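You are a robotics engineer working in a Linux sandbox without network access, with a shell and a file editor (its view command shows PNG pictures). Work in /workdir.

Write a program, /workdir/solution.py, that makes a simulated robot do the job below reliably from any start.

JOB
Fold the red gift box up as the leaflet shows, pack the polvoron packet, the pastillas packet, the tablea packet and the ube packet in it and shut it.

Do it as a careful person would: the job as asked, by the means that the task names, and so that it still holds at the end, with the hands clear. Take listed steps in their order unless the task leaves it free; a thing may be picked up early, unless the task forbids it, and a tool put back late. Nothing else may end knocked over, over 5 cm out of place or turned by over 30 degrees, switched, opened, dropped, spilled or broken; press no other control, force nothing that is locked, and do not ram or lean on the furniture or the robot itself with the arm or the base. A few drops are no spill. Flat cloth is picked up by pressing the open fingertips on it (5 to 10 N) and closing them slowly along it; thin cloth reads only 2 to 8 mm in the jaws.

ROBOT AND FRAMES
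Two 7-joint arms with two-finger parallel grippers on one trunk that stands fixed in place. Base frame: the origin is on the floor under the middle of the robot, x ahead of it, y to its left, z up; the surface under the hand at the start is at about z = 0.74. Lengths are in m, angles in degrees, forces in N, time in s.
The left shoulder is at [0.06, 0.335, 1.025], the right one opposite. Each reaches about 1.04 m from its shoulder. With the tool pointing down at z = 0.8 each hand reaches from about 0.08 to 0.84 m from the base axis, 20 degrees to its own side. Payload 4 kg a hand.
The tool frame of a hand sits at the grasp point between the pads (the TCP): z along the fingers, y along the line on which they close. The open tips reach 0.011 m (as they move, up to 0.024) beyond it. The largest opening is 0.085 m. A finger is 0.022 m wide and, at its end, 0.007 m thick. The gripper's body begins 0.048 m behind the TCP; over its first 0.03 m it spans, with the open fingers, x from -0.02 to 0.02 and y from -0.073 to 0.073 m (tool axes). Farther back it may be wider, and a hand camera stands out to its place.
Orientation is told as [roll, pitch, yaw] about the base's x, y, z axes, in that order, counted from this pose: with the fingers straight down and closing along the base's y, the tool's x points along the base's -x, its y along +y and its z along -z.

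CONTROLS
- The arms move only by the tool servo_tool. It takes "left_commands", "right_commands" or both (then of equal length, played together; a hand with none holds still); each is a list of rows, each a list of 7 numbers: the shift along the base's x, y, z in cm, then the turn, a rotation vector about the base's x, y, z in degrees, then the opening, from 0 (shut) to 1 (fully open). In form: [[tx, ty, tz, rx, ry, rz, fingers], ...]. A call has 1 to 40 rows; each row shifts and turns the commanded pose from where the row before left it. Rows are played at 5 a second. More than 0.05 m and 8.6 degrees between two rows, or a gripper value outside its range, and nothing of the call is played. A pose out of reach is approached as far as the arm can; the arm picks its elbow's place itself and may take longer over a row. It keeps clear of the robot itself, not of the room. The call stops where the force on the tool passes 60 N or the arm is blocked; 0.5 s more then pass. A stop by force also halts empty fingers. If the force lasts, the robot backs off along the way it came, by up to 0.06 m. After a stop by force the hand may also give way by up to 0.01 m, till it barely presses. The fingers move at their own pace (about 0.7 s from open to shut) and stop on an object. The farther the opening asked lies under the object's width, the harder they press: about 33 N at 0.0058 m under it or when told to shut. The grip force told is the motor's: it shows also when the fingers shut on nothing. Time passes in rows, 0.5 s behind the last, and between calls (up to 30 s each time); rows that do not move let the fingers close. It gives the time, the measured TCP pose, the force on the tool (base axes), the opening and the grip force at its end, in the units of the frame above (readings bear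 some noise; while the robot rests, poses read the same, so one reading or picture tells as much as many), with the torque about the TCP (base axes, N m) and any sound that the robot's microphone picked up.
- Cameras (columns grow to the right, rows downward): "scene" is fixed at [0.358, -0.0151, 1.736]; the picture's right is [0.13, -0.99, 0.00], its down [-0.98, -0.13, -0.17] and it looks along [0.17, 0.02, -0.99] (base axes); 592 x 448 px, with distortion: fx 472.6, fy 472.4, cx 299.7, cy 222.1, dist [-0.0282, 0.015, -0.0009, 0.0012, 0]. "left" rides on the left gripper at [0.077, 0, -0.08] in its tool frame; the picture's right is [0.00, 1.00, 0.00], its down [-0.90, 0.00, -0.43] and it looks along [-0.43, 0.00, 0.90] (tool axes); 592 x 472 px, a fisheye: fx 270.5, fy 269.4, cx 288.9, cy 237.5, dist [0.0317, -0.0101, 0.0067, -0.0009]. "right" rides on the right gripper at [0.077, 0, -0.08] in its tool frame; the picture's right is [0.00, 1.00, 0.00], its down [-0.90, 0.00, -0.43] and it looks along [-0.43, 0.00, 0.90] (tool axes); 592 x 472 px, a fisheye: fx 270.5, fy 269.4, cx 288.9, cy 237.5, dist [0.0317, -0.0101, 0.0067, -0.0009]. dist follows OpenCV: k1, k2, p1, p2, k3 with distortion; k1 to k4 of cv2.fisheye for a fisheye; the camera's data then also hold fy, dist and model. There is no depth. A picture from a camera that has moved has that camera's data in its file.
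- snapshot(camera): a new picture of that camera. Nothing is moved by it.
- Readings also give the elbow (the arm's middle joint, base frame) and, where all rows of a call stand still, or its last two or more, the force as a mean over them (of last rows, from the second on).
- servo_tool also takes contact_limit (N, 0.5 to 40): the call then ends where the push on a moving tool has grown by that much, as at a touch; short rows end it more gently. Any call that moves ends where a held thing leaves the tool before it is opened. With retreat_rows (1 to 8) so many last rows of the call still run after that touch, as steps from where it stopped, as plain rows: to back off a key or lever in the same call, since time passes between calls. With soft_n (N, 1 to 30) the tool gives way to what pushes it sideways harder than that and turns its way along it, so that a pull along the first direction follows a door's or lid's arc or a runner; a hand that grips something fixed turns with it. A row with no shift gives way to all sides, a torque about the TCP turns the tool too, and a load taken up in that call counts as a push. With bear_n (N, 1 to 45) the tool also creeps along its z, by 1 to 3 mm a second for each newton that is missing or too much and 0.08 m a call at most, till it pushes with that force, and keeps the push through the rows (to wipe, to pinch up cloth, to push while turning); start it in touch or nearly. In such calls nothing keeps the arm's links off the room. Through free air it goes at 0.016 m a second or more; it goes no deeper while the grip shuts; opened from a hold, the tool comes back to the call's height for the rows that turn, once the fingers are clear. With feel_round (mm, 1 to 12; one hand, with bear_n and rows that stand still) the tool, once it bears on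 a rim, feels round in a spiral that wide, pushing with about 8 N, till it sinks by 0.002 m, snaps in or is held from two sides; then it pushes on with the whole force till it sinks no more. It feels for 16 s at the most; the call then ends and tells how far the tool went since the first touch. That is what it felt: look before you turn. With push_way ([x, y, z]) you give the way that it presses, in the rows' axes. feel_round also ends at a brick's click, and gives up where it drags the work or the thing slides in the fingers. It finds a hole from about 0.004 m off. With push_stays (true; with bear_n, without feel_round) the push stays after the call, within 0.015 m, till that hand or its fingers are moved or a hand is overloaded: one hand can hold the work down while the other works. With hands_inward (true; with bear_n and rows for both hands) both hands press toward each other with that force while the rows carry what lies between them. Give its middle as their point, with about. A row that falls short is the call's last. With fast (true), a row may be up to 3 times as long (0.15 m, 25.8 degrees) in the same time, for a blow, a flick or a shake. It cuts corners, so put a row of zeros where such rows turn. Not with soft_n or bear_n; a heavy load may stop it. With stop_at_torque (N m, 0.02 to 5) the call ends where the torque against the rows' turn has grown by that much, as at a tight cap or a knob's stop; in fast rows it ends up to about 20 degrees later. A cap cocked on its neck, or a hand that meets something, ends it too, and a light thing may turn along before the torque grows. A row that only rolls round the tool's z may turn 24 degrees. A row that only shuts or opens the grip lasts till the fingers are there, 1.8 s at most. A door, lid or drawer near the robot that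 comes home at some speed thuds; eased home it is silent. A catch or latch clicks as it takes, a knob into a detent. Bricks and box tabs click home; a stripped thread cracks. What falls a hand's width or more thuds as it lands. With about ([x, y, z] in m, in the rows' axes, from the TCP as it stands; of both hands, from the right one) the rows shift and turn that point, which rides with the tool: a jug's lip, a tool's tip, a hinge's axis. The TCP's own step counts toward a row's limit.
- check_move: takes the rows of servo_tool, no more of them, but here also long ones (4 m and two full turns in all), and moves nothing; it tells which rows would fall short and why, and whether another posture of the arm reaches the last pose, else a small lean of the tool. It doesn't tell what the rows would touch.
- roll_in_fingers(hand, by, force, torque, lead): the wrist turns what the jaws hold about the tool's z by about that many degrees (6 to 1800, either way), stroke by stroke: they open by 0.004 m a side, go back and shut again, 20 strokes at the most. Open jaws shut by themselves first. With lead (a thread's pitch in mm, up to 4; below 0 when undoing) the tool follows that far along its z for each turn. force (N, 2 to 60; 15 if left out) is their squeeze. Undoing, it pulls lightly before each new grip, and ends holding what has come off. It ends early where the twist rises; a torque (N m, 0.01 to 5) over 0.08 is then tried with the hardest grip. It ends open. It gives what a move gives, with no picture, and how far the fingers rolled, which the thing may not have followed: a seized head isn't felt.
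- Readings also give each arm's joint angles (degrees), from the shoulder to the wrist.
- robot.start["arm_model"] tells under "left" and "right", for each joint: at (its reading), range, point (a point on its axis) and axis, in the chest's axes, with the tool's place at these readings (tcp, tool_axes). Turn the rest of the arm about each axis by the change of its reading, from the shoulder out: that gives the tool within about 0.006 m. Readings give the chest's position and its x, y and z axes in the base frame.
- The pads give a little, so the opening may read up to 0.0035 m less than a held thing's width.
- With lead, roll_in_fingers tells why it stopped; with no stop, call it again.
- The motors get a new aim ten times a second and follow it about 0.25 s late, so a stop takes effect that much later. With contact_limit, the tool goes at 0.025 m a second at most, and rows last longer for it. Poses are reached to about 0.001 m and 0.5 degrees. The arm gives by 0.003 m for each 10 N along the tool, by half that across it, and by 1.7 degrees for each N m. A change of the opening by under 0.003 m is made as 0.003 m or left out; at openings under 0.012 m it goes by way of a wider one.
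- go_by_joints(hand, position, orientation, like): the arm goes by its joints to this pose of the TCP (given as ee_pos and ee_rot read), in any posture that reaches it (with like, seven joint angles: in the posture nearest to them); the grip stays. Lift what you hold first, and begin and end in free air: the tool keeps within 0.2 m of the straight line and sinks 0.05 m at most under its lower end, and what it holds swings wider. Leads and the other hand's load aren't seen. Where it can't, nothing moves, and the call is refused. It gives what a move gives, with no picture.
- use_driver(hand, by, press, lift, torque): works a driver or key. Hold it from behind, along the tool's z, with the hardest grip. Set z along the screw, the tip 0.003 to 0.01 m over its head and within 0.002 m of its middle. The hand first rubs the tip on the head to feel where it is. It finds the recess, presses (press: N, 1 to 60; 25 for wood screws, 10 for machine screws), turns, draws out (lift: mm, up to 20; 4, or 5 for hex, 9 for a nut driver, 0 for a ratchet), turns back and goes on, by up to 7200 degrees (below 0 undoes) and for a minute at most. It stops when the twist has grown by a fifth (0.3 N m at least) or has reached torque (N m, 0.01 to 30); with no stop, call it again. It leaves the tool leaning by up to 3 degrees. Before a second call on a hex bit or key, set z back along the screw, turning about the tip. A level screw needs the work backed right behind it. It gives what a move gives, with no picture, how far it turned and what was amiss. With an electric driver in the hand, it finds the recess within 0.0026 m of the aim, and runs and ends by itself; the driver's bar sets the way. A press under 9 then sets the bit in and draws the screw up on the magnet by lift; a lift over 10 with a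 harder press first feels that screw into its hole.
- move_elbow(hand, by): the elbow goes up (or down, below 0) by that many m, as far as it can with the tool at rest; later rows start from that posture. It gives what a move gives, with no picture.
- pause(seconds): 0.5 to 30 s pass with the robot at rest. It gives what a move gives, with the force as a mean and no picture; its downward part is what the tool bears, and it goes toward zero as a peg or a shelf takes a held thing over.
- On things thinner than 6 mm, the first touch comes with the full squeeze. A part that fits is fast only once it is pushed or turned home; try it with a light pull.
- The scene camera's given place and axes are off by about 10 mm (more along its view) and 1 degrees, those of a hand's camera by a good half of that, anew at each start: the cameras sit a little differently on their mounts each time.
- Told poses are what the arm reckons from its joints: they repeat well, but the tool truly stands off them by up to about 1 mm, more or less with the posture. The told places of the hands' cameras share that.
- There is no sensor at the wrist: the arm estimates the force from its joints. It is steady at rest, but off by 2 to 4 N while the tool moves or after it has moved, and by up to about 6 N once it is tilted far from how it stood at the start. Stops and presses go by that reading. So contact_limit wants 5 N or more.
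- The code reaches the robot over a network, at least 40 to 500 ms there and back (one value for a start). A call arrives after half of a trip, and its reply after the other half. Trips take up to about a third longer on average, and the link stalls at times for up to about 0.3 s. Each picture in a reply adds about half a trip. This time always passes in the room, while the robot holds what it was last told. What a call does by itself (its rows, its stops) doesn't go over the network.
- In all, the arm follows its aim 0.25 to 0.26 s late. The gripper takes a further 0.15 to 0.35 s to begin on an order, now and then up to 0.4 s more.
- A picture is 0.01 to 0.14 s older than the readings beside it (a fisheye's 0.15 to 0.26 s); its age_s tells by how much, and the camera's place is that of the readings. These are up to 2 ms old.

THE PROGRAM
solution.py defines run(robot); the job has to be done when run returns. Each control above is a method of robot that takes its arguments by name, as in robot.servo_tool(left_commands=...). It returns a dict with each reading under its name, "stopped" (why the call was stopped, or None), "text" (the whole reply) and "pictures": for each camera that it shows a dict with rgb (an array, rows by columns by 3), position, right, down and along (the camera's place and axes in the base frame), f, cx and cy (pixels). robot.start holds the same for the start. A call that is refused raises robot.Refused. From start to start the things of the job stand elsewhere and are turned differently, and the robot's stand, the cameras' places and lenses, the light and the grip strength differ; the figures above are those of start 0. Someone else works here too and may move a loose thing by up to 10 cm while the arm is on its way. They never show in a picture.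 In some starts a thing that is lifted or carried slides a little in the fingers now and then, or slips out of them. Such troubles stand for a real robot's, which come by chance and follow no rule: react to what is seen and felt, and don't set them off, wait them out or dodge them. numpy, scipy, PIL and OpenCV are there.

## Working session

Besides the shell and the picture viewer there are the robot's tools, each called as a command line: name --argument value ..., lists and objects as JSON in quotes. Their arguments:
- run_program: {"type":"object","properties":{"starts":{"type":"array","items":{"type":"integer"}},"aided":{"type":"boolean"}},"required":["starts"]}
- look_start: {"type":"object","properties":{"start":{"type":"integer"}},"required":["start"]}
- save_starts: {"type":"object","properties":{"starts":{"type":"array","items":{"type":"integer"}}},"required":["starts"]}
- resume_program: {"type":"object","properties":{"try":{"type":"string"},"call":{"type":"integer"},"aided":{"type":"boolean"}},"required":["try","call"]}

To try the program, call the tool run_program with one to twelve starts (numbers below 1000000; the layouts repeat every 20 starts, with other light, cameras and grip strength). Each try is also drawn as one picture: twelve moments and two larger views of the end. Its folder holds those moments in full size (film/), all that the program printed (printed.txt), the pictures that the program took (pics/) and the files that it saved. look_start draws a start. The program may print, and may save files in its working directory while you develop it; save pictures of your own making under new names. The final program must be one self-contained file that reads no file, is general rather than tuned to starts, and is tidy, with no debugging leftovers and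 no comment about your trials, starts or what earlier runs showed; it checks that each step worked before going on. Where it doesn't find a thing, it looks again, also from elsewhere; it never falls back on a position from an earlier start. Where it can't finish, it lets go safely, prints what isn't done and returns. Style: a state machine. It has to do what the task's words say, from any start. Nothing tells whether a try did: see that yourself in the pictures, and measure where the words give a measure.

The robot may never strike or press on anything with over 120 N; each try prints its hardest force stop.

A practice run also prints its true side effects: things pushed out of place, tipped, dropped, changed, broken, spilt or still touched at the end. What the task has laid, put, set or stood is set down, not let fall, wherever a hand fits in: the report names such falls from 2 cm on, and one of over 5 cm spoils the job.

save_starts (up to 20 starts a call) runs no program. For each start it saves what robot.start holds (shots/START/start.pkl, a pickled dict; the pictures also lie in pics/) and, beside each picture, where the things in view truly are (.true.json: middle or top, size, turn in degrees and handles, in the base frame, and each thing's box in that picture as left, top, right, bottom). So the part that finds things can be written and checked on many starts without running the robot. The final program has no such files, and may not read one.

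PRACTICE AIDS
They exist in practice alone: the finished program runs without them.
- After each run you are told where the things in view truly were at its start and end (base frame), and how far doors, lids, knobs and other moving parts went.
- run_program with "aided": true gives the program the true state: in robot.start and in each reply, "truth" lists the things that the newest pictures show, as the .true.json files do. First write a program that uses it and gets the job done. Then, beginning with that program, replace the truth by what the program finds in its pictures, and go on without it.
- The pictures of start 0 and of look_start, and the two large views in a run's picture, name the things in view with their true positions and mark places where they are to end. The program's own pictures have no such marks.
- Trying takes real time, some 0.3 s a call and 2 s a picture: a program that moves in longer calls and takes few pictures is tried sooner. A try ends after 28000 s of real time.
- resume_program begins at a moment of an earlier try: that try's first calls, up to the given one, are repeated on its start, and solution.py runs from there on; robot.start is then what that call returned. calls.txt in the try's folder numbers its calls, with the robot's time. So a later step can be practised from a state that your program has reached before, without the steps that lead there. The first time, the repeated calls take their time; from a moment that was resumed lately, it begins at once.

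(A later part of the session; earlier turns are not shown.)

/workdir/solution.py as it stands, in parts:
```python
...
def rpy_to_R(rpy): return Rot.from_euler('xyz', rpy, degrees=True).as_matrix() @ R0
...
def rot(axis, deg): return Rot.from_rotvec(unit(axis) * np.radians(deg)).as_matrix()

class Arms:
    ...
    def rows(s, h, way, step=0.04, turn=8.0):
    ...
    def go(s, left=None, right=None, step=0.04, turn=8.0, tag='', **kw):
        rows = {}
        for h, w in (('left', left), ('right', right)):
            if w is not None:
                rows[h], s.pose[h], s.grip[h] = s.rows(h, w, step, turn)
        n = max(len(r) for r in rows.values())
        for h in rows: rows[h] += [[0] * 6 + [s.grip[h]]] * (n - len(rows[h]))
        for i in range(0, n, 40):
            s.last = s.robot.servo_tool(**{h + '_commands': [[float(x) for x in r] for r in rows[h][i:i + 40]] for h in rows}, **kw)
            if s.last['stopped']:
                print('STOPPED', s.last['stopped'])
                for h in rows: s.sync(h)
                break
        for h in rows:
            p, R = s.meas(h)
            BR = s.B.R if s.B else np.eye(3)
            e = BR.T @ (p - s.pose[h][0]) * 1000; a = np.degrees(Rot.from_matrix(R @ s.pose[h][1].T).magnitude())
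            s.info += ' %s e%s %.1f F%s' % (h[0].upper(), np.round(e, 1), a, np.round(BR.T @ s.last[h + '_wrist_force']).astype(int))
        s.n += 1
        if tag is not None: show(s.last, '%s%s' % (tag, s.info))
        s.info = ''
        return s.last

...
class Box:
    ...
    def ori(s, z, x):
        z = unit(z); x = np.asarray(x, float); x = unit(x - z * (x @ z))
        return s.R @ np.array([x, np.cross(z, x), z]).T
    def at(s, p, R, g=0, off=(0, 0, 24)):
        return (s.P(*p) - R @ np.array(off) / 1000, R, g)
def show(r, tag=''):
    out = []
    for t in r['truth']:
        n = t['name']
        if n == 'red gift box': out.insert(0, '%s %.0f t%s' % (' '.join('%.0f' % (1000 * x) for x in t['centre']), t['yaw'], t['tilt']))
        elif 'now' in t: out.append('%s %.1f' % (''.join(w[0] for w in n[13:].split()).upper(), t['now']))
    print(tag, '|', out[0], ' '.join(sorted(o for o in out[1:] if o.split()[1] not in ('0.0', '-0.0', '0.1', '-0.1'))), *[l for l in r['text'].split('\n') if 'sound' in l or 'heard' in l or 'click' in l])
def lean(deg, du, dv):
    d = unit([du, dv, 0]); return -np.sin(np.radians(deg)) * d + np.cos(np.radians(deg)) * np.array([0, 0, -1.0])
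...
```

run_program --starts '[0]' --aided true

```text
start 0: the program ran to its end; ended at 30 s after 24 calls; force stops 0; side effects: none; picture: runs/007_start0/film.png
truly, at the start (base frame, m): red gift box middle [0.475, -0.033, 0.741], turned -65.0 degrees; polvoron packet middle [0.429, 0.309, 0.751], turned -70.0 degrees; red gift box inside top [0.478, -0.031, 0.743], turned -65.0 degrees; pastillas packet middle [0.553, 0.264, 0.75], turned -67.0 degrees; tablea packet middle [0.425, -0.326, 0.752], turned -103.0 degrees; ube packet middle [0.588, -0.296, 0.749], turned -91.0 degrees; red gift box left back ear middle [0.505, 0.11, 0.741], turned to 0.0 degrees (shut 90.0, open 0.0); red gift box left lid wing middle [0.592, 0.14, 0.741], turned to 0.0 degrees (shut 90.0, open 0.0); red gift box left wall top middle [0.406, 0.112, 0.741], turned to 0.0 degrees (shut 90.0, open 0.0); red gift box left outer wall middle [0.421, 0.08, 0.741], turned to -0.0 degrees (shut 90.0, open 0.0); red gift box right front ear middle [0.444, -0.176, 0.741], turned to -0.0 degrees (shut 90.0, open 0.0); red gift box right inner wall middle [0.558, -0.208, 0.741], turned to 0.0 degrees (shut 90.0, open 0.0); red gift box left inner wall middle [0.391, 0.143, 0.741], turned to 0.0 degrees (shut 90.0, open 0.0); red gift box right wall top middle [0.543, -0.177, 0.741], turned to 0.0 degrees (shut 90.0, open 0.0); red gift box back wall middle [0.557, 0.006, 0.741], turned to -0.0 degrees (shut 90.0, open 0.0); red gift box right outer wall middle [0.528, -0.146, 0.741], turned to -0.0 degrees (shut 90.0, open 0.0)
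truly, at the end (base frame, m): red gift box middle [0.482, -0.03, 0.741], turned -65.0 degrees; polvoron packet middle [0.429, 0.309, 0.751], turned -70.0 degrees; red gift box inside top [0.485, -0.028, 0.743], turned -65.0 degrees; pastillas packet middle [0.553, 0.264, 0.75], turned -67.0 degrees; tablea packet middle [0.425, -0.326, 0.752], turned -103.0 degrees; ube packet middle [0.588, -0.296, 0.749], turned -91.0 degrees; red gift box back wall middle [0.564, 0.009, 0.741], turned to 0.0 degrees (shut 90.0, open 0.0); red gift box left back ear middle [0.513, 0.114, 0.742], turned to 0.0 degrees (shut 90.0, open 0.0); red gift box left outer wall middle [0.428, 0.084, 0.742], turned to 0.0 degrees (shut 90.0, open 0.0); red gift box left wall top middle [0.413, 0.115, 0.742], turned to 0.0 degrees (shut 90.0, open 0.0); red gift box front wall middle [0.4, -0.068, 0.742], turned to 0.1 degrees (shut 90.0, open 0.0); red gift box lid middle [0.644, 0.047, 0.742], turned to 0.0 degrees (shut 90.0, open 0.0); red gift box left front ear middle [0.351, 0.038, 0.742], turned to 0.0 degrees (shut 90.0, open 0.0); red gift box left lid wing middle [0.6, 0.142, 0.742], turned to -0.0 degrees (shut 90.0, open 0.0); red gift box left inner wall middle [0.399, 0.146, 0.742], turned to 0.0 degrees (shut 90.0, open 0.0); red gift box right back ear middle [0.612, -0.097, 0.742], turned to 0.0 degrees (shut 90.0, open 0.0)
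truly, parts that move: red gift box left back ear turns from 90 (shut) to 0 (open) degrees: 0 at the start, 0 to 0 on the way, 0 at the end; red gift box left lid wing turns from 90 (shut) to 0 (open) degrees: 0 at the start, 0 to 0 on the way, -0 at the end; red gift box left wall top turns from 90 (shut) to 0 (open) degrees: 0 at the start, 0 to 0 on the way, 0 at the end; red gift box left outer wall turns from 90 (shut) to 0 (open) degrees: -0 at the start, -0 to 0.1 on the way, 0 at the end; red gift box right front ear turns from 90 (shut) to 0 (open) degrees: -0 at the start, -0 to -0 on the way, 0 at the end; red gift box right inner wall turns from 90 (shut) to 0 (open) degrees: 0 at the start, 0 to 0 on the way, 0 at the end; red gift box left inner wall turns from 90 (shut) to 0 (open) degrees: 0 at the start, 0 to 0 on the way, 0 at the end; red gift box right wall top turns from 90 (shut) to 0 (open) degrees: 0 at the start, 0 to 0 on the way, -0 at the end
box [ 0.47496507 -0.03304296  0.74      ] -64.5607414531778
 L e[ 1.4 -0.   7.4] 0.5 F[-4  0 15] R e[-0.5 -0.8  0.3] 0.1 F[-1  0  1] | 475 -33 741 -65 t0 
-129 R e[ 0.1 -2.8  0. ] 0.3 F[ 0 -5  2] | 476 -33 741 -65 t0 
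-126 R e[-0.1 -4.1  0.2] 0.5 F[ 0 -8  3] | 478 -32 741 -65 t0 
-123 R e[-0.1 -4.6  0.1] 0.4 F[-1 -7  3] | 480 -32 741 -65 t0 
-120 R e[ 0.7 -4.4  0.2] 0.5 F[-1 -9  4] | 483 -31 741 -65 t0 
2 R e[ 0.7 -4.3 -1.3] 0.6 F[-1 -8  0] | 483 -31 741 -65 t0 FW 0.4
4 R e[ 0.5 -4.4 -2. ] 0.6 F[-1 -7 -1] | 483 -31 741 -65 t0 FW 1.8
6 R e[ 0.3 -4.4 -1.6] 0.6 F[ 0 -7 -1] | 483 -31 741 -65 t0 FW 4.0
8 R e[ 0.3 -4.4 -2.2] 0.6 F[-1 -7 -1] | 483 -31 741 -65 t0 FW 5.2
10 R e[ 0.4 -4.4 -1.8] 0.7 F[-1 -7 -2] | 483 -31 742 -65 t0 FW 7.1
12 R e[ 0.5 -4.6 -2.1] 0.6 F[-1 -6 -2] | 483 -31 742 -65 t0 BW 0.4 FW 8.0
14 R e[ 0.8 -4.6 -2. ] 0.7 F[-1 -7 -2] | 483 -31 742 -65 t1 BW 0.6 FW 9.1
16 R e[ 0.7 -4.8 -2.1] 0.7 F[-1 -7 -2] | 484 -31 742 -65 t1 BW 1.0 FW 9.9
20 R e[-0.1 -0.1  0.5] 0.1 F[-1  0 -1] | 483 -31 741 -65 t0 
24 R e[ 0.2 -0.7 -0.4] 0.2 F[ 0 -1 -1] | 483 -31 741 -65 t0 
28 R e[-0.1 -0.5  0. ] 0.2 F[-1  0  0] | 483 -31 741 -65 t0 
off R e[-0.1 -0.6  0.4] 0.3 F[-1  1  1] | 483 -31 741 -65 t0 
 L e[0.3 1.1 0. ] 0.2 F[1 1 0] R e[0.2 0.5 0.3] 0.2 F[0 0 1] | 482 -30 741 -65 t0 
 L e[-0.2  0.7  0. ] 0.1 F[2 1 0] R e[ 0.1 -0.3 -0.4] 0.2 F[ 0 -1  0] | 482 -30 741 -65 t0 
 | 482 -30 741 -65 t0 
 R e[ 0.6 -0.3 -0.2] 0.2 F[-1  0  1] | 482 -30 741 -65 t0 
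 | 482 -30 741 -65 t0
```

```bash
cd /workdir; cat > dev/m.py <<'E'
import sys, cv2, glob, numpy as np
# usage: m.py run  n_last | idx list ; montage of pics
d=sorted(glob.glob('/workdir/runs/%s_*'%sys.argv[1]))[0] if sys.argv[1]!='-' else sorted(glob.glob('/workdir/runs/*'))[-1]
fs=sorted(glob.glob(d+'/pics/*.png'))[3:]
sel=sys.argv[2] if len(sys.argv)>2 else ':'
sc=float(sys.argv[3]) if len(sys.argv)>3 else 1
cols=int(sys.argv[4]) if len(sys.argv)>4 else 3
fs=eval('fs[%s]'%sel) if ':' in sel else [fs[int(i)] for i in sel.split(',')]
ims=[]
for f in fs:
    im=cv2.imread(f)
    if 'scene' in f: im=cv2.copyMakeBorder(im,0,24,0,0,0)
    else: im=cv2.rotate(im,cv2.ROTATE_180)
    im=cv2.resize(im,None,fx=sc,fy=sc,interpolation=cv2.INTER_AREA if sc<1 else cv2.INTER_CUBIC)
    cv2.putText(im,f.split('/')[-1][:-4],(3,15),0,.5,(0,255,255),1); ims.append(im)
cols=min(cols,len(ims))
while len(ims)%cols: ims.append(np.zeros_like(ims[0]))
cv2.imwrite('/workdir/dev/a.png',np.vstack([np.hstack(ims[i:i+cols]) for i in range(0,len(ims),cols)]))
E
python3 dev/m.py - : 1.3
```

```text
(no output)
```

View /workdir/dev/a.png

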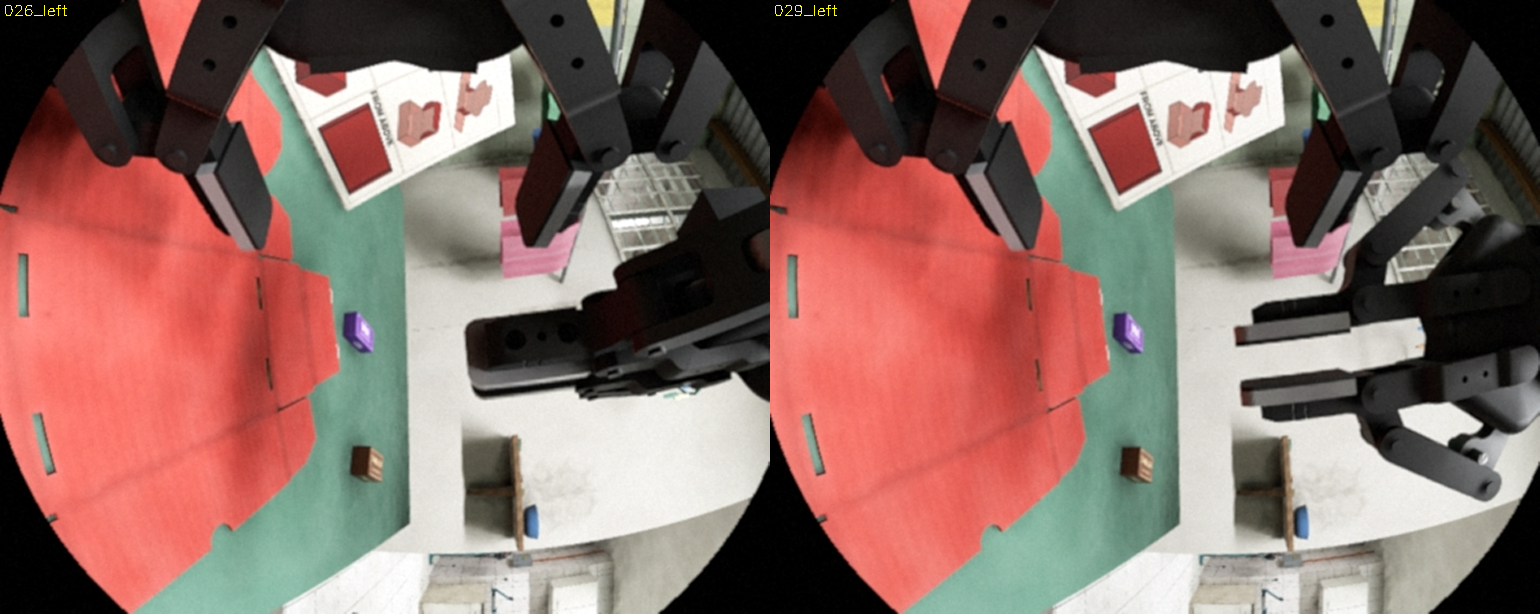

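```bash
cd /workdir; cat > dev/e2.py <<'E'
def run(robot):
    A = Arms(robot); B = A.B = Box(robot.start['truth'])
    RL = B.ori(lean(0, -1, 0), [0, -1, 0]); off = (0, 0, 11)
    A.go(left=[B.at((0, 0, 60), RL, 1, off)], right=[([0.45, -0.35, 0.95], None, 0)], tag=None)
    A.go(left=[B.at((0, 0, 0.5), RL, 1, off)], step=0.01)
    p = A.pose['left'][0].copy(); p[:2] = [0.385, -0.03]
    A.go(left=[(p, rpy_to_R([0, 0, 0]), 1)], step=0.01, turn=3)
    r = A.go(left=[(p + [0, 0, 0.06], None, 1)])
    B = A.B = Box(r['truth'])
    RL = B.ori(lean(35, -1, 0.5), [1, -0.5, 0])
    RR = B.ori(lean(35, 0.6, -1), [1, 0, 0])
    RR = B.ori([0, np.sin(np.radians(30)), -np.cos(np.radians(30))], [-1, 0, 0])
    RR = rot(B.R @ [0, 1, 0], 20) @ B.ori([0, np.sin(np.radians(30)), -np.cos(np.radians(30))], [0, -1, 0])
    A.go(left=[B.at((-60, 25, 60), RL, 0)], right=[B.at((60, -150, 60), RR)])
    A.go(left=[B.at((-60, 25, 0), RL, 0)], right=[B.at((60, -150, -20), RR)], step=0.01)
    A.go(right=[B.at((60, -122, -20), RR)], step=0.01)
    for z in (-10, 0, 10, 20):
        A.go(right=[B.at((60, -118, z), RR)], step=0.01, tag=z)
    show(robot.snapshot(camera='scene'))
    show(robot.snapshot(camera='right'))
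E
cat dev/lib0.py dev/e2.py > solution.py
```

```text
(no output)
```

run_program --starts '[0]' --aided true

```text
start 0: the program ran to its end; ended at 17 s after 13 calls; force stops 0; side effects: none; picture: runs/008_start0/film.png
truly, at the start (base frame, m): red gift box middle [0.475, -0.033, 0.741], turned -65.0 degrees; polvoron packet middle [0.429, 0.309, 0.751], turned -70.0 degrees; red gift box inside top [0.478, -0.031, 0.743], turned -65.0 degrees; pastillas packet middle [0.553, 0.264, 0.75], turned -67.0 degrees; tablea packet middle [0.425, -0.326, 0.752], turned -103.0 degrees; ube packet middle [0.588, -0.296, 0.749], turned -91.0 degrees; red gift box left back ear middle [0.505, 0.11, 0.741], turned to 0.0 degrees (shut 90.0, open 0.0); red gift box left lid wing middle [0.592, 0.14, 0.741], turned to 0.0 degrees (shut 90.0, open 0.0); red gift box left wall top middle [0.406, 0.112, 0.741], turned to 0.0 degrees (shut 90.0, open 0.0); red gift box left outer wall middle [0.421, 0.08, 0.741], turned to -0.0 degrees (shut 90.0, open 0.0); red gift box right front ear middle [0.444, -0.176, 0.741], turned to -0.0 degrees (shut 90.0, open 0.0); red gift box right inner wall middle [0.558, -0.208, 0.741], turned to 0.0 degrees (shut 90.0, open 0.0); red gift box left inner wall middle [0.391, 0.143, 0.741], turned to 0.0 degrees (shut 90.0, open 0.0); red gift box right wall top middle [0.543, -0.177, 0.741], turned to 0.0 degrees (shut 90.0, open 0.0); red gift box back wall middle [0.557, 0.006, 0.741], turned to -0.0 degrees (shut 90.0, open 0.0); red gift box right outer wall middle [0.528, -0.146, 0.741], turned to -0.0 degrees (shut 90.0, open 0.0)
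truly, at the end (base frame, m): red gift box middle [0.431, -0.036, 0.742], turned -70.0 degrees; polvoron packet middle [0.429, 0.309, 0.751], turned -70.0 degrees; red gift box inside top [0.434, -0.034, 0.743], turned -70.0 degrees; pastillas packet middle [0.553, 0.264, 0.75], turned -67.0 degrees; tablea packet middle [0.425, -0.326, 0.752], turned -103.0 degrees; ube packet middle [0.588, -0.296, 0.749], turned -91.0 degrees; red gift box left outer wall middle [0.387, 0.082, 0.742], turned to 0.0 degrees (shut 90.0, open 0.0); red gift box front wall middle [0.346, -0.067, 0.742], turned to 0.0 degrees (shut 90.0, open 0.0); red gift box left front ear middle [0.307, 0.043, 0.742], turned to 0.0 degrees (shut 90.0, open 0.0); red gift box back wall middle [0.516, -0.004, 0.742], turned to -0.0 degrees (shut 90.0, open 0.0); red gift box left wall top middle [0.375, 0.114, 0.742], turned to 0.0 degrees (shut 90.0, open 0.0); red gift box left back ear middle [0.474, 0.104, 0.742], turned to 0.0 degrees (shut 90.0, open 0.0); red gift box right front ear middle [0.387, -0.175, 0.742], turned to 0.0 degrees (shut 90.0, open 0.0); red gift box left inner wall middle [0.364, 0.147, 0.742], turned to 0.0 degrees (shut 90.0, open 0.0); red gift box right outer wall middle [0.474, -0.153, 0.742], turned to 0.0 degrees (shut 90.0, open 0.0); red gift box right wall top middle [0.486, -0.186, 0.742], turned to 0.0 degrees (shut 90.0, open 0.0)
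truly, parts that move: red gift box left back ear turns from 90 (shut) to 0 (open) degrees: 0 at the start, 0 to 0 on the way, 0 at the end; red gift box left lid wing turns from 90 (shut) to 0 (open) degrees: 0 at the start, 0 to 0 on the way, 0 at the end; red gift box left wall top turns from 90 (shut) to 0 (open) degrees: 0 at the start, 0 to 0 on the way, 0 at the end; red gift box left outer wall turns from 90 (shut) to 0 (open) degrees: -0 at the start, -0 to -0 on the way, 0 at the end; red gift box right front ear turns from 90 (shut) to 0 (open) degrees: -0 at the start, -0 to -0 on the way, 0 at the end; red gift box right inner wall turns from 90 (shut) to 0 (open) degrees: 0 at the start, 0 to 0 on the way, 0 at the end; red gift box left inner wall turns from 90 (shut) to 0 (open) degrees: 0 at the start, 0 to 0 on the way, 0 at the end; red gift box right wall top turns from 90 (shut) to 0 (open) degrees: 0 at the start, 0 to 0 on the way, 0 at the end
box [ 0.47496507 -0.03304296  0.74      ] -64.5607414531778
 L e[0.7 0.4 2.6] 0.3 F[-3  1  4] | 475 -33 741 -65 t0 
 L e[-0.2  0.3  2.5] 0.2 F[0 3 5] | 431 -36 741 -70 t0 
 L e[-0.4  0.4  0.3] 0.1 F[-2  1 -1] | 431 -36 742 -70 t0 
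box [ 0.43069827 -0.03562116  0.74      ] -69.69962894398165
 L e[ 30.1 -41.9  -4. ] 52.1 F[-2  0  0] R e[72.8 22.5 41.5] 12.2 F[-1  1  0] | 431 -36 742 -70 t0 
 L e[ 29.8 -41.4  46.9] 52.2 F[-1  1 -1] R e[ 72.8  22.5 120.8] 12.2 F[-1  0  0] | 431 -36 742 -70 t0 
 R e[ 73.   23.4 120.4] 12.3 F[-1 -1  0] | 431 -36 742 -70 t0 
-10 R e[ 73.8  22.7 120.6] 12.3 F[-1 -1  0] | 431 -36 742 -70 t0 
0 R e[ 73.3  22.1 120.8] 12.2 F[-1  0 -1] | 431 -36 742 -70 t0 
10 R e[ 73.4  23.1 120.9] 12.2 F[-1  1  0] | 431 -36 742 -70 t0 
20 R e[ 73.3  22.1 120.2] 12.2 F[ 0  0 -1] | 431 -36 742 -70 t0 
 | 431 -36 742 -70 t0 
 | 431 -36 742 -70 t0
```

```bash
cd /workdir; python3 - <<'E'
s=open('dev/lib0.py').read()
s=s.replace("""            if s.last['stopped']:
                print('STOPPED', s.last['stopped'])
""","""            note = s.last['text'].split('chest axes')[1].split('\\n', 1)[1:]
            if note: print('NOTE', note[0][:400])
            if s.last['stopped'] or (note and 'short' in note[0]):
""").replace(""", *[l for l in r['text'].split('\\n') if 'sound' in l or 'heard' in l or 'click' in l])""",""", *[l for l in r['text'].split('chest axes')[0].split('\\n') if 'sound' in l or 'heard' in l or 'click' in l])""")
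open('dev/lib0.py','w').write(s)
E
cat > dev/e2.py <<'E'
def run(robot):
    A = Arms(robot); B = A.B = Box(robot.start['truth'])
    RL = B.ori(lean(30, -1, 0), [1, 0, 0]); off = (0, 0, 11)
    RR = B.ori(lean(0, -1, 0), [0, -1, 0])
    A.go(left=[B.at((-125, 0, 60), RL, 1, off)], right=[B.at((150, -110, 60), RR)], tag=None)
    A.go(right=[B.at((150, -110, -7), RR)], step=0.01, tag='table')
    for u in (170, 190, 170, 150): A.go(right=[B.at((u, -110, -7), RR)], step=0.005, tag=u)
    A.go(right=[B.at((150, -110, 20), RR), B.at((70, 0, 20), RR)], tag=None)
    A.go(left=[B.at((-125, 0, -5), RL, 1, off)], right=[B.at((70, 0, -4), RR)], step=0.005, tag='card')
    for u in (50, 30, 50, 70): A.go(right=[B.at((u, 0, -4), RR)], step=0.005, tag=u)
    A.go(left=[B.at((-125, 0, 30), RL, 1, off)], right=[B.at((70, 0, 20), RR), B.at((0, 10, 20), RR)], tag=None)
    A.go(right=[B.at((0, 10, -4), RR)], step=0.005, tag='free card')
    for v in (-10, -30, -50, -70): A.go(right=[B.at((0, v, -4), RR)], step=0.005, tag=v)
    A.go(right=[B.at((0, -70, 20), RR)], step=0.005, tag=None)
    show(robot.snapshot(camera='scene'))
E
cat dev/lib0.py dev/e2.py > solution.py
```

```text
(no output)
```

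run_program --starts '[1]' --aided true

```text
start 1: the program ran to its end; ended at 32 s after 20 calls; force stops 0; side effects: none; picture: runs/009_start1/film.png
truly, at the start (base frame, m): red gift box middle [0.476, 0.006, 0.741], turned -93.0 degrees; polvoron packet middle [0.434, 0.3, 0.751], turned -98.0 degrees; red gift box inside top [0.48, 0.006, 0.743], turned -93.0 degrees; pastillas packet middle [0.599, 0.321, 0.75], turned -95.0 degrees; tablea packet middle [0.449, -0.297, 0.752], turned -86.0 degrees; ube packet middle [0.56, -0.273, 0.749], turned -115.0 degrees; red gift box left inner wall middle [0.486, 0.2, 0.741], turned to 0.0 degrees (shut 90.0, open 0.0); red gift box left wall top middle [0.484, 0.166, 0.741], turned to 0.0 degrees (shut 90.0, open 0.0); red gift box left outer wall middle [0.482, 0.131, 0.741], turned to -0.0 degrees (shut 90.0, open 0.0); red gift box left back ear middle [0.571, 0.118, 0.741], turned to 0.0 degrees (shut 90.0, open 0.0); red gift box left front ear middle [0.393, 0.127, 0.741], turned to -0.0 degrees (shut 90.0, open 0.0); red gift box right inner wall middle [0.467, -0.188, 0.741], turned to 0.0 degrees (shut 90.0, open 0.0); red gift box right wall top middle [0.468, -0.153, 0.741], turned to 0.0 degrees (shut 90.0, open 0.0); red gift box right outer wall middle [0.47, -0.119, 0.741], turned to -0.0 degrees (shut 90.0, open 0.0); red gift box right back ear middle [0.559, -0.114, 0.741], turned to 0.0 degrees (shut 90.0, open 0.0); red gift box left lid wing middle [0.661, 0.102, 0.741], turned to 0.0 degrees (shut 90.0, open 0.0)
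truly, at the end (base frame, m): red gift box middle [0.435, 0.011, 0.742], turned -93.0 degrees; polvoron packet middle [0.434, 0.3, 0.751], turned -98.0 degrees; red gift box inside top [0.439, 0.011, 0.743], turned -93.0 degrees; pastillas packet middle [0.599, 0.321, 0.75], turned -95.0 degrees; tablea packet middle [0.449, -0.297, 0.752], turned -86.0 degrees; ube packet middle [0.56, -0.273, 0.749], turned -115.0 degrees; red gift box left outer wall middle [0.441, 0.136, 0.742], turned to 0.0 degrees (shut 90.0, open 0.0); red gift box left back ear middle [0.53, 0.123, 0.742], turned to 0.0 degrees (shut 90.0, open 0.0); red gift box left wall top middle [0.443, 0.171, 0.742], turned to 0.8 degrees (shut 90.0, open 0.0); red gift box front wall middle [0.345, 0.015, 0.742], turned to 0.1 degrees (shut 90.0, open 0.0); red gift box left inner wall middle [0.444, 0.205, 0.742], turned to -0.0 degrees (shut 90.0, open 0.0); red gift box back wall middle [0.526, 0.007, 0.742], turned to -0.0 degrees (shut 90.0, open 0.0); red gift box right outer wall middle [0.43, -0.114, 0.742], turned to 0.0 degrees (shut 90.0, open 0.0); red gift box right front ear middle [0.341, -0.101, 0.742], turned to 0.1 degrees (shut 90.0, open 0.0); red gift box left front ear middle [0.352, 0.131, 0.742], turned to 0.1 degrees (shut 90.0, open 0.0); red gift box left lid wing middle [0.62, 0.108, 0.742], turned to 0.0 degrees (shut 90.0, open 0.0)
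truly, parts that move: red gift box left inner wall turns from 90 (shut) to 0 (open) degrees: 0 at the start, 0 to 0 on the way, -0 at the end; red gift box left wall top turns from 90 (shut) to 0 (open) degrees: 0 at the start, 0 to 0.8 on the way, 0.8 at the end; red gift box left outer wall turns from 90 (shut) to 0 (open) degrees: -0 at the start, -0.1 to -0 on the way, 0 at the end; red gift box left back ear turns from 90 (shut) to 0 (open) degrees: 0 at the start, 0 to 0 on the way, 0 at the end; red gift box left front ear turns from 90 (shut) to 0 (open) degrees: -0 at the start, -0 to 0.1 on the way, 0.1 at the end; red gift box right inner wall turns from 90 (shut) to 0 (open) degrees: 0 at the start, 0 to 0 on the way, -0 at the end; red gift box right wall top turns from 90 (shut) to 0 (open) degrees: 0 at the start, 0 to 0 on the way, -0 at the end; red gift box right outer wall turns from 90 (shut) to 0 (open) degrees: -0 at the start, -0 to -0 on the way, 0 at the end
box [0.47614286 0.006      0.74      ] -92.85549834227835
table R e[-0.3 -0.2  6.5] 0.3 F[ 2 -2 20] | 476 7 742 -93 t0 FW -0.2
170 R e[-7.7  1.5  6.8] 0.7 F[-8 -2 20] | 476 7 742 -93 t0 FW -0.2
190 R e[-7.6  1.9  6.6] 0.8 F[-7 -1 20] | 476 7 742 -93 t0 FW -0.2
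170 R e[6.1 1.4 6.7] 1.1 F[12  1 24] | 476 7 742 -93 t0 FW -0.2
150 R e[5.5 0.6 6.3] 1.1 F[12 -1 24] | 476 7 742 -93 t0 FW -0.2
card L e[ 0.1  0.1 12.8] 0.3 F[-3 -4 27] R e[-0.   0.1  6.4] 0.3 F[ 3 -2 13] | 476 7 741 -93 t0 LWT 0.8
50 R e[3.4 2.1 6.5] 0.7 F[ 8 -1 15] | 476 7 741 -93 t0 LWT 0.8
30 R e[2.8 2.1 6.2] 0.6 F[ 8  1 14] | 476 7 741 -93 t0 LWT 0.8
50 R e[-5.3  0.6  6.3] 0.9 F[-5  0 12] | 476 7 741 -93 t0 LWT 0.8
70 R e[-6.3  0.8  6.3] 0.9 F[-6 -1 13] | 476 7 741 -93 t0 LWT 0.8
free card R e[0.2 0.5 6.3] 0.1 F[ 5 -3 13] | 477 7 741 -93 t0 LWT 0.8
-10 R e[-1.2  4.5  6.3] 0.6 F[ 1  4 11] | 469 9 741 -93 t0 LWT 0.8
-30 R e[-1.4  4.9  6.3] 0.7 F[ 0  5 13] | 458 10 741 -93 t0 LWT 0.8
-50 R e[-1.3  4.7  6.3] 0.7 F[ 1  3 11] | 448 10 741 -93 t0 LWT 0.8
-70 R e[-1.7  4.8  6.4] 0.7 F[ 1  5 11] | 437 11 741 -93 t0 LWT 0.8
 | 435 11 742 -93 t0 LWT 0.8
```

```bash
cd /workdir; cat > dev/e2.py <<'E'
def run(robot):
    A = Arms(robot); r = robot.pause(seconds=0.5); B = A.B = Box(r['truth'])
    RR = B.ori(lean(0, -1, 0), [0, -1, 0])
    A.go(right=[B.at((0, 30, 20), RR)], tag=None)
    A.go(right=[B.at((0, 30, -2), RR), B.at((0, -60, -2), RR), B.at((0, -60, 30), RR)], step=0.01)
    r = A.go(right=[B.at((100, -100, 100), RR)])
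    B = A.B = Box(r['truth'])
    show(robot.snapshot(camera='scene'))
    RL = B.ori(lean(30, -1, 0), [1, 0, 0]); off = (0, 0, 11)
    RL = B.ori(lean(30, -1, 0.3), [0, -1, 0])
    RR = B.ori(lean(30, 0.6, -1), [0, -1, 0])
    A.go(left=[B.at((-50, 10, 60), RL, 0)], right=[B.at((60, -150, 60), RR)])
    A.go(left=[B.at((-50, 10, 0), RL, 0)], right=[B.at((60, -150, -20), RR)], step=0.01)
    A.go(right=[B.at((60, -128, -20), RR)], step=0.01)
    for z in (-10, 0, 10, 20):
        A.go(right=[B.at((60, -118, z), RR)], step=0.01, tag=z)
    show(robot.snapshot(camera='scene'))
    show(robot.snapshot(camera='right'))
E
cat dev/lib0.py dev/e2.py > solution.py
```

```text
(no output)
```

resume_program --try "009_start1" --call 19 --aided true

```text
start 1: the program ran to its end; ended at 52 s after 14 calls; force stops 0; side effects: gift box left back ear is still touched; picture: runs/010_start1/film.png
truly, at the start (base frame, m): red gift box middle [0.476, 0.006, 0.741], turned -93.0 degrees; polvoron packet middle [0.434, 0.3, 0.751], turned -98.0 degrees; red gift box inside top [0.48, 0.006, 0.743], turned -93.0 degrees; pastillas packet middle [0.599, 0.321, 0.75], turned -95.0 degrees; tablea packet middle [0.449, -0.297, 0.752], turned -86.0 degrees; ube packet middle [0.56, -0.273, 0.749], turned -115.0 degrees; red gift box left inner wall middle [0.486, 0.2, 0.741], turned to 0.0 degrees (shut 90.0, open 0.0); red gift box left wall top middle [0.484, 0.166, 0.741], turned to 0.0 degrees (shut 90.0, open 0.0); red gift box left outer wall middle [0.482, 0.131, 0.741], turned to -0.0 degrees (shut 90.0, open 0.0); red gift box left back ear middle [0.571, 0.118, 0.741], turned to 0.0 degrees (shut 90.0, open 0.0); red gift box left front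 ear middle [0.393, 0.127, 0.741], turned to -0.0 degrees (shut 90.0, open 0.0); red gift box right inner wall middle [0.467, -0.188, 0.741], turned to 0.0 degrees (shut 90.0, open 0.0); red gift box right wall top middle [0.468, -0.153, 0.741], turned to 0.0 degrees (shut 90.0, open 0.0); red gift box right outer wall middle [0.47, -0.119, 0.741], turned to -0.0 degrees (shut 90.0, open 0.0); red gift box right back ear middle [0.559, -0.114, 0.741], turned to 0.0 degrees (shut 90.0, open 0.0); red gift box left lid wing middle [0.661, 0.102, 0.741], turned to 0.0 degrees (shut 90.0, open 0.0)
truly, at the end (base frame, m): red gift box middle [0.388, 0.014, 0.742], turned -92.0 degrees; polvoron packet middle [0.434, 0.3, 0.751], turned -98.0 degrees; red gift box inside top [0.392, 0.014, 0.743], turned -92.0 degrees; pastillas packet middle [0.599, 0.321, 0.75], turned -95.0 degrees; tablea packet middle [0.449, -0.297, 0.752], turned -86.0 degrees; ube packet middle [0.56, -0.273, 0.749], turned -115.0 degrees; red gift box left back ear middle [0.481, 0.127, 0.741], turned to -0.0 degrees (shut 90.0, open 0.0); red gift box left outer wall middle [0.393, 0.139, 0.742], turned to 0.0 degrees (shut 90.0, open 0.0); red gift box left wall top middle [0.394, 0.174, 0.742], turned to 0.7 degrees (shut 90.0, open 0.0); red gift box back wall middle [0.478, 0.011, 0.741], turned to 0.1 degrees (shut 90.0, open 0.0); red gift box right front ear middle [0.294, -0.098, 0.742], turned to 0.1 degrees (shut 90.0, open 0.0); red gift box left inner wall middle [0.395, 0.208, 0.742], turned to -0.0 degrees (shut 90.0, open 0.0); red gift box left lid wing middle [0.572, 0.113, 0.742], turned to 0.0 degrees (shut 90.0, open 0.0); red gift box front wall middle [0.298, 0.018,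 0.742], turned to 0.1 degrees (shut 90.0, open 0.0); red gift box lid middle [0.567, 0.007, 0.742], turned to -0.0 degrees (shut 90.0, open 0.0); red gift box left front ear middle [0.303, 0.134, 0.742], turned to 0.1 degrees (shut 90.0, open 0.0)
truly, parts that move: red gift box left inner wall turns from 90 (shut) to 0 (open) degrees: 0 at the start, 0 to 0 on the way, -0 at the end; red gift box left wall top turns from 90 (shut) to 0 (open) degrees: 0 at the start, 0 to 0.8 on the way, 0.7 at the end; red gift box left outer wall turns from 90 (shut) to 0 (open) degrees: -0 at the start, -0.1 to -0 on the way, 0 at the end; red gift box left back ear turns from 90 (shut) to 0 (open) degrees: 0 at the start, 0 to 0 on the way, -0 at the end; red gift box left front ear turns from 90 (shut) to 0 (open) degrees: -0 at the start, -0 to 0.1 on the way, 0.1 at the end; red gift box right inner wall turns from 90 (shut) to 0 (open) degrees: 0 at the start, 0 to 0 on the way, -0 at the end; red gift box right wall top turns from 90 (shut) to 0 (open) degrees: 0 at the start, 0 to 0 on the way, -0 at the end; red gift box right outer wall turns from 90 (shut) to 0 (open) degrees: -0 at the start, -0 to -0 on the way, 0 at the end
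box [0.43537289 0.01101016 0.74      ] -92.76263850779515
 R e[ 0.5 -0.2  0. ] 0.2 F[ 1 -2  1] | 388 14 742 -92 t0 LWT 0.7
 R e[ 0.9 -0.2 -0.3] 0.2 F[1 0 4] | 388 14 742 -92 t0 LWT 0.7
box [0.38788536 0.01435401 0.74      ] -92.15940979760333
 | 388 14 742 -92 t0 LWT 0.7
 L e[-42.6  52.1 -27.1] 59.6 F[-1  0  0] R e[ 5.5 16.7  6.5] 4.9 F[ 2 -3  4] | 388 14 742 -92 t0 LWT 0.7
 L e[-42.2  52.    7.8] 59.4 F[-3 -4 22] R e[ 4.4 16.4 60.4] 4.8 F[ 2 -1  3] | 388 14 742 -92 t0 LWT 0.7
 R e[ 4.  16.2 60.9] 4.8 F[ 1 -2  3] | 388 14 742 -92 t0 LWT 0.7
-10 R e[ 3.6 16.5 60.9] 4.8 F[ 1 -1  2] | 388 14 742 -92 t0 LWT 0.7
0 R e[ 4.2 16.4 60.7] 4.8 F[ 1 -1  2] | 388 14 742 -92 t0 LWT 0.7
10 R e[ 4.8 16.3 60.7] 4.8 F[1 0 1] | 388 14 742 -92 t0 LWT 0.7
20 R e[ 3.9 16.3 59.9] 4.8 F[ 3 -1  3] | 388 14 742 -92 t0 LWT 0.7
 | 388 14 742 -92 t0 LWT 0.7
 | 388 14 742 -92 t0 LWT 0.7
```

```bash
cd /workdir; cat > dev/e2.py <<'E'
def run(robot):
    A = Arms(robot); r = robot.pause(seconds=0.5); B = A.B = Box(r['truth'])
    RL = B.ori(lean(30, -1, 0.3), [0, -1, 0])
    RR = B.ori(lean(30, 0.6, -1), [0, -1, 0])
    for h, w in (('left', [B.at((-50, 10, 60), RL, 0)]), ('right', [B.at((60, -150, 60), RR)]), ('right', [B.at((60, -150, 60), RR), B.at((60, -150, -20), RR)])):
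        r = robot.check_move(**{h + '_commands': [[float(x) for x in q] for q in A.rows(h, w)[0]]}); print({k: v for k, v in r.items() if k not in ('truth', 'text')})
    r = A.go(left=[B.at((-50, 10, 60), RL, 0)], right=[B.at((60, -150, 60), RR)])
    print(r['text'])
    show(robot.snapshot(camera='scene'))
E
cat dev/lib0.py dev/e2.py > solution.py; cat runs/010_start1/calls.txt | tail -15
```

```text
19 32.2 s servo_tool
20 33.3 s pause
21 34.3 s servo_tool
22 38.3 s servo_tool
23 39.6 s servo_tool
24 39.7 s snapshot
25 43.4 s servo_tool
26 47.0 s servo_tool
27 48.2 s servo_tool
28 49.2 s servo_tool
29 50.1 s servo_tool
30 51.1 s servo_tool
31 52.1 s servo_tool
32 52.2 s snapshot
33 52.3 s snapshot
```

resume_program --try "010_start1" --call 23 --aided true

```text
start 1: the program ran to its end; ended at 45 s after 6 calls; force stops 0; side effects: none; picture: runs/011_start1/film.png
truly, at the start (base frame, m): red gift box middle [0.476, 0.006, 0.741], turned -93.0 degrees; polvoron packet middle [0.434, 0.3, 0.751], turned -98.0 degrees; red gift box inside top [0.48, 0.006, 0.743], turned -93.0 degrees; pastillas packet middle [0.599, 0.321, 0.75], turned -95.0 degrees; tablea packet middle [0.449, -0.297, 0.752], turned -86.0 degrees; ube packet middle [0.56, -0.273, 0.749], turned -115.0 degrees; red gift box left inner wall middle [0.486, 0.2, 0.741], turned to 0.0 degrees (shut 90.0, open 0.0); red gift box left wall top middle [0.484, 0.166, 0.741], turned to 0.0 degrees (shut 90.0, open 0.0); red gift box left outer wall middle [0.482, 0.131, 0.741], turned to -0.0 degrees (shut 90.0, open 0.0); red gift box left back ear middle [0.571, 0.118, 0.741], turned to 0.0 degrees (shut 90.0, open 0.0); red gift box left front ear middle [0.393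, 0.127, 0.741], turned to -0.0 degrees (shut 90.0, open 0.0); red gift box right inner wall middle [0.467, -0.188, 0.741], turned to 0.0 degrees (shut 90.0, open 0.0); red gift box right wall top middle [0.468, -0.153, 0.741], turned to 0.0 degrees (shut 90.0, open 0.0); red gift box right outer wall middle [0.47, -0.119, 0.741], turned to -0.0 degrees (shut 90.0, open 0.0); red gift box right back ear middle [0.559, -0.114, 0.741], turned to 0.0 degrees (shut 90.0, open 0.0); red gift box left lid wing middle [0.661, 0.102, 0.741], turned to 0.0 degrees (shut 90.0, open 0.0)
truly, at the end (base frame, m): red gift box middle [0.388, 0.014, 0.742], turned -92.0 degrees; polvoron packet middle [0.434, 0.3, 0.751], turned -98.0 degrees; red gift box inside top [0.392, 0.014, 0.743], turned -92.0 degrees; pastillas packet middle [0.599, 0.321, 0.75], turned -95.0 degrees; tablea packet middle [0.449, -0.297, 0.752], turned -86.0 degrees; ube packet middle [0.56, -0.273, 0.749], turned -115.0 degrees; red gift box left back ear middle [0.481, 0.127, 0.742], turned to 0.0 degrees (shut 90.0, open 0.0); red gift box left outer wall middle [0.393, 0.139, 0.742], turned to 0.0 degrees (shut 90.0, open 0.0); red gift box left wall top middle [0.394, 0.174, 0.742], turned to 0.7 degrees (shut 90.0, open 0.0); red gift box right front ear middle [0.294, -0.098, 0.742], turned to 0.1 degrees (shut 90.0, open 0.0); red gift box back wall middle [0.478, 0.011, 0.741], turned to -0.0 degrees (shut 90.0, open 0.0); red gift box left inner wall middle [0.395, 0.208, 0.742], turned to -0.0 degrees (shut 90.0, open 0.0); red gift box front wall middle [0.297, 0.018, 0.742], turned to 0.1 degrees (shut 90.0, open 0.0); red gift box left lid wing middle [0.572, 0.113, 0.742], turned to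 0.0 degrees (shut 90.0, open 0.0); red gift box lid middle [0.567, 0.007, 0.741], turned to 0.0 degrees (shut 90.0, open 0.0); red gift box left front ear middle [0.303, 0.134, 0.742], turned to 0.1 degrees (shut 90.0, open 0.0)
truly, parts that move: red gift box left inner wall turns from 90 (shut) to 0 (open) degrees: 0 at the start, 0 to 0 on the way, -0 at the end; red gift box left wall top turns from 90 (shut) to 0 (open) degrees: 0 at the start, 0 to 0.8 on the way, 0.7 at the end; red gift box left outer wall turns from 90 (shut) to 0 (open) degrees: -0 at the start, -0 to -0 on the way, 0 at the end; red gift box left back ear turns from 90 (shut) to 0 (open) degrees: 0 at the start, 0 to 0 on the way, 0 at the end; red gift box left front ear turns from 90 (shut) to 0 (open) degrees: -0 at the start, -0 to 0.1 on the way, 0.1 at the end; red gift box right inner wall turns from 90 (shut) to 0 (open) degrees: 0 at the start, 0 to 0 on the way, 0 at the end; red gift box right wall top turns from 90 (shut) to 0 (open) degrees: 0 at the start, 0 to 0 on the way, -0 at the end; red gift box right outer wall turns from 90 (shut) to 0 (open) degrees: -0 at the start, -0 to -0 on the way, 0 at the end
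box [0.38788536 0.01435401 0.74      ] -92.15940979760333
{'stopped': None, 'every row is in reach': '', 'pictures': {}}
{'stopped': None, 'right hand would fall short': 'row 4 (row 4: joint 4 at its end (1 is at the shoulder); short by 0.019 m and 5.0 degrees; no clear posture reaches the last pose from here; it does with the tool turned by [-13.0, 2.0, -6.0] degrees about the base axes)', 'pictures': {}}
{'stopped': None, 'right hand would fall short': 'row 4, 6 (row 4: joint 4 at its end (1 is at the shoulder); short by 0.019 m and 5.0 degrees; no clear posture reaches the last pose from here; it does with the tool turned by [-13.0, 2.0, -6.0] degrees about the base axes)', 'pictures': {}}
 L e[-42.2  52.2 -26.9] 59.9 F[-1  0  0] R e[ 4.9 16.6  6.9] 5.0 F[2 0 3] | 388 14 742 -92 t0 LWT 0.7
time_s: 44.4
left_ee_pos: [0.4574, 0.1155, 0.7939]
left_ee_rot: [-14.2, 28.0, 53.3]
left_wrist_force: [-0.4, 0.6, -0.5]
left_moment: [-0.08, -0.17, 0.16]
left_grip_width: 0.0
left_gripper_force: 21.3
left_joint angles: [-21.8, 52.6, -45.5, 109.8, 7.4, 27.1, 106.9]
left_elbow: [0.365, 0.4601, 1.284]
right_ee_pos: [0.2416, -0.0513, 0.8277]
right_ee_rot: [14.6, -20.6, -8.0]
right_wrist_force: [0.0, -1.6, 2.9]
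right_moment: [0.21, 0.23, 0.2]
right_grip_width: 0.0
right_gripper_force: 22.3
right_joint angles: [59.7, 23.3, -16.6, 144.9, 102.8, 24.7, 0.6]
right_elbow: [0.1479, -0.191, 1.412]
right hand out of reach, approached as far as the arm can: row 4 (row 4: joint 4 at its end (1 is at the shoulder); short by 0.019 m and 5.0 degrees)
left joints allow a turn about the tool's z of: [120.0, -350.0]
right joints allow a turn about the tool's z of: [180.0, -170.0]
chest position: [0.0, -0.0001, 1.0249]
chest axes: [[1.0, 0.0, 0.0], [0.0, 1.0, 0.0], [0.0, 0.0, 1.0]]
 | 388 14 742 -92 t0 LWT 0.7
```

```bash
cd /workdir; python3 - <<'E'
s=open('dev/lib0.py').read()
s=s.replace("""            note = s.last['text'].split('chest axes')[1].split('\\n', 1)[1:]
            if note: print('NOTE', note[0][:400])
            if s.last['stopped'] or (note and 'short' in note[0]):
""","""            note = ' // '.join(l for l in s.last['text'].split('\\n') if not l.startswith(('time_s', 'left_', 'right_', 'chest', 'left joints allow', 'right joints allow')))
            if note: print('NOTE', note[:400])
            if s.last['stopped'] or 'out of reach' in note:
""").replace(""", *[l for l in r['text'].split('chest axes')[0].split('\\n') if 'sound' in l or 'heard' in l or 'click' in l])""",")")
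open('dev/lib0.py','w').write(s)
E
cat > dev/e2.py <<'E'
def run(robot):
    A = Arms(robot); r = robot.pause(seconds=0.5); B = A.B = Box(r['truth'])
    RL = B.ori(lean(30, -1, 0.3), [0, -1, 0])
    RR = B.ori(lean(18, 0.2, -1), [0, -1, 0])
    A.go(left=[B.at((-50, -20, 60), RL, 0)], right=[B.at((60, -150, 60), RR)])
    A.go(left=[B.at((-50, -20, -2), RL, 0)], right=[B.at((60, -150, -20), RR)], step=0.01)
    A.go(right=[B.at((60, -138, -20), RR)], step=0.01)
    def arc(a, r=61): return B.at((60, -59 - 16 - r * np.cos(np.radians(a)), -18 + r * np.sin(np.radians(a))), RR)
    A.go(right=[arc(0, 58)], step=0.002)
    for a in (10, 20, 30):
        A.go(right=[arc(a, 56)], step=0.005, tag=a)
    A.go(right=[arc(30, 75)], step=0.005, tag='free')
    show(robot.snapshot(camera='scene'))
E
cat dev/lib0.py dev/e2.py > solution.py
```

```text
(no output)
```

resume_program --try "010_start1" --call 23 --aided true

```text
start 1: the program ran to its end; ended at 56 s after 10 calls; force stops 0; side effects: gift box is still touched; picture: runs/012_start1/film.png
truly, at the start (base frame, m): red gift box middle [0.476, 0.006, 0.741], turned -93.0 degrees; polvoron packet middle [0.434, 0.3, 0.751], turned -98.0 degrees; red gift box inside top [0.48, 0.006, 0.743], turned -93.0 degrees; pastillas packet middle [0.599, 0.321, 0.75], turned -95.0 degrees; tablea packet middle [0.449, -0.297, 0.752], turned -86.0 degrees; ube packet middle [0.56, -0.273, 0.749], turned -115.0 degrees; red gift box left inner wall middle [0.486, 0.2, 0.741], turned to 0.0 degrees (shut 90.0, open 0.0); red gift box left wall top middle [0.484, 0.166, 0.741], turned to 0.0 degrees (shut 90.0, open 0.0); red gift box left outer wall middle [0.482, 0.131, 0.741], turned to -0.0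 degrees (shut 90.0, open 0.0); red gift box left back ear middle [0.571, 0.118, 0.741], turned to 0.0 degrees (shut 90.0, open 0.0); red gift box left front ear middle [0.393, 0.127, 0.741], turned to -0.0 degrees (shut 90.0, open 0.0); red gift box right inner wall middle [0.467, -0.188, 0.741], turned to 0.0 degrees (shut 90.0, open 0.0); red gift box right wall top middle [0.468, -0.153, 0.741], turned to 0.0 degrees (shut 90.0, open 0.0); red gift box right outer wall middle [0.47, -0.119, 0.741], turned to -0.0 degrees (shut 90.0, open 0.0); red gift box right back ear middle [0.559, -0.114, 0.741], turned to 0.0 degrees (shut 90.0, open 0.0); red gift box left lid wing middle [0.661, 0.102, 0.741], turned to 0.0 degrees (shut 90.0, open 0.0)
truly, at the end (base frame, m): red gift box middle [0.392, 0.013, 0.741], turned -90.0 degrees; polvoron packet middle [0.434, 0.3, 0.751], turned -98.0 degrees; red gift box inside top [0.396, 0.013, 0.743], turned -90.0 degrees; pastillas packet middle [0.599, 0.321, 0.75], turned -95.0 degrees; tablea packet middle [0.449, -0.297, 0.752], turned -86.0 degrees; ube packet middle [0.56, -0.273, 0.749], turned -115.0 degrees; red gift box left outer wall middle [0.392, 0.138, 0.742], turned to 0.1 degrees (shut 90.0, open 0.0); red gift box front wall middle [0.302, 0.013, 0.741], turned to 0.0 degrees (shut 90.0, open 0.0); red gift box left front ear middle [0.303, 0.129, 0.742], turned to 0.1 degrees (shut 90.0, open 0.0); red gift box right front ear middle [0.303, -0.103, 0.742], turned to 0.1 degrees (shut 90.0, open 0.0); red gift box left wall top middle [0.392, 0.173, 0.742], turned to 0.7 degrees (shut 90.0, open 0.0); red gift box left back ear middle [0.481, 0.129, 0.742], turned to 0.0 degrees (shut 90.0, open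 0.0); red gift box back wall middle [0.483, 0.013, 0.741], turned to 0.0 degrees (shut 90.0, open 0.0); red gift box left inner wall middle [0.392, 0.207, 0.742], turned to -0.0 degrees (shut 90.0, open 0.0); red gift box right outer wall middle [0.392, -0.112, 0.742], turned to 0.1 degrees (shut 90.0, open 0.0); red gift box right wall top middle [0.392, -0.147, 0.742], turned to 0.0 degrees (shut 90.0, open 0.0)
truly, parts that move: red gift box left inner wall turns from 90 (shut) to 0 (open) degrees: 0 at the start, 0 to 0 on the way, -0 at the end; red gift box left wall top turns from 90 (shut) to 0 (open) degrees: 0 at the start, 0 to 0.8 on the way, 0.7 at the end; red gift box left outer wall turns from 90 (shut) to 0 (open) degrees: -0 at the start, -0 to 0.1 on the way, 0.1 at the end; red gift box left back ear turns from 90 (shut) to 0 (open) degrees: 0 at the start, 0 to 0 on the way, 0 at the end; red gift box left front ear turns from 90 (shut) to 0 (open) degrees: -0 at the start, -0 to 0.1 on the way, 0.1 at the end; red gift box right inner wall turns from 90 (shut) to 0 (open) degrees: 0 at the start, 0 to 0 on the way, 0 at the end; red gift box right wall top turns from 90 (shut) to 0 (open) degrees: 0 at the start, 0 to 0 on the way, 0 at the end; red gift box right outer wall turns from 90 (shut) to 0 (open) degrees: -0 at the start, -0 to 0.1 on the way, 0.1 at the end
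box [0.38788536 0.01435401 0.74      ] -92.15940979760333
 L e[ 0.6  0.6 -0.2] 0.1 F[-1  0 -1] R e[-0.7  0.2  0.6] 0.4 F[2 0 4] | 388 14 742 -92 t0 LWT 0.7
 L e[ 0.2 -0.1  6.6] 0.4 F[-3 -2 19] R e[-0.8 -0.8  0.7] 0.4 F[ 2 -2  3] | 388 14 741 -92 t0 LWT 0.7
 R e[-0.7  0.3  0.3] 0.4 F[2 0 2] | 388 14 741 -92 t0 LWT 0.7
 R e[-0.8  0.1  0.7] 0.4 F[1 0 3] | 388 14 741 -92 t0 LWT 0.7
10 R e[-0.4 -0.4  0.5] 0.4 F[ 1 -2  2] | 388 14 741 -92 t0 FW 0.6 LWT 0.7
20 R e[ 0.8 -1.1 -1.3] 0.6 F[ 3 -3  0] | 389 14 741 -92 t0 FW 7.4 LWT 0.7
30 R e[-0.5 -0.  -0.3] 0.4 F[1 0 3] | 392 13 741 -90 t0 LWT 0.7
free R e[-0.9 -0.7  0.8] 0.3 F[2 0 3] | 392 13 741 -90 t0 LWT 0.7
 | 392 13 741 -90 t0 LWT 0.7
```

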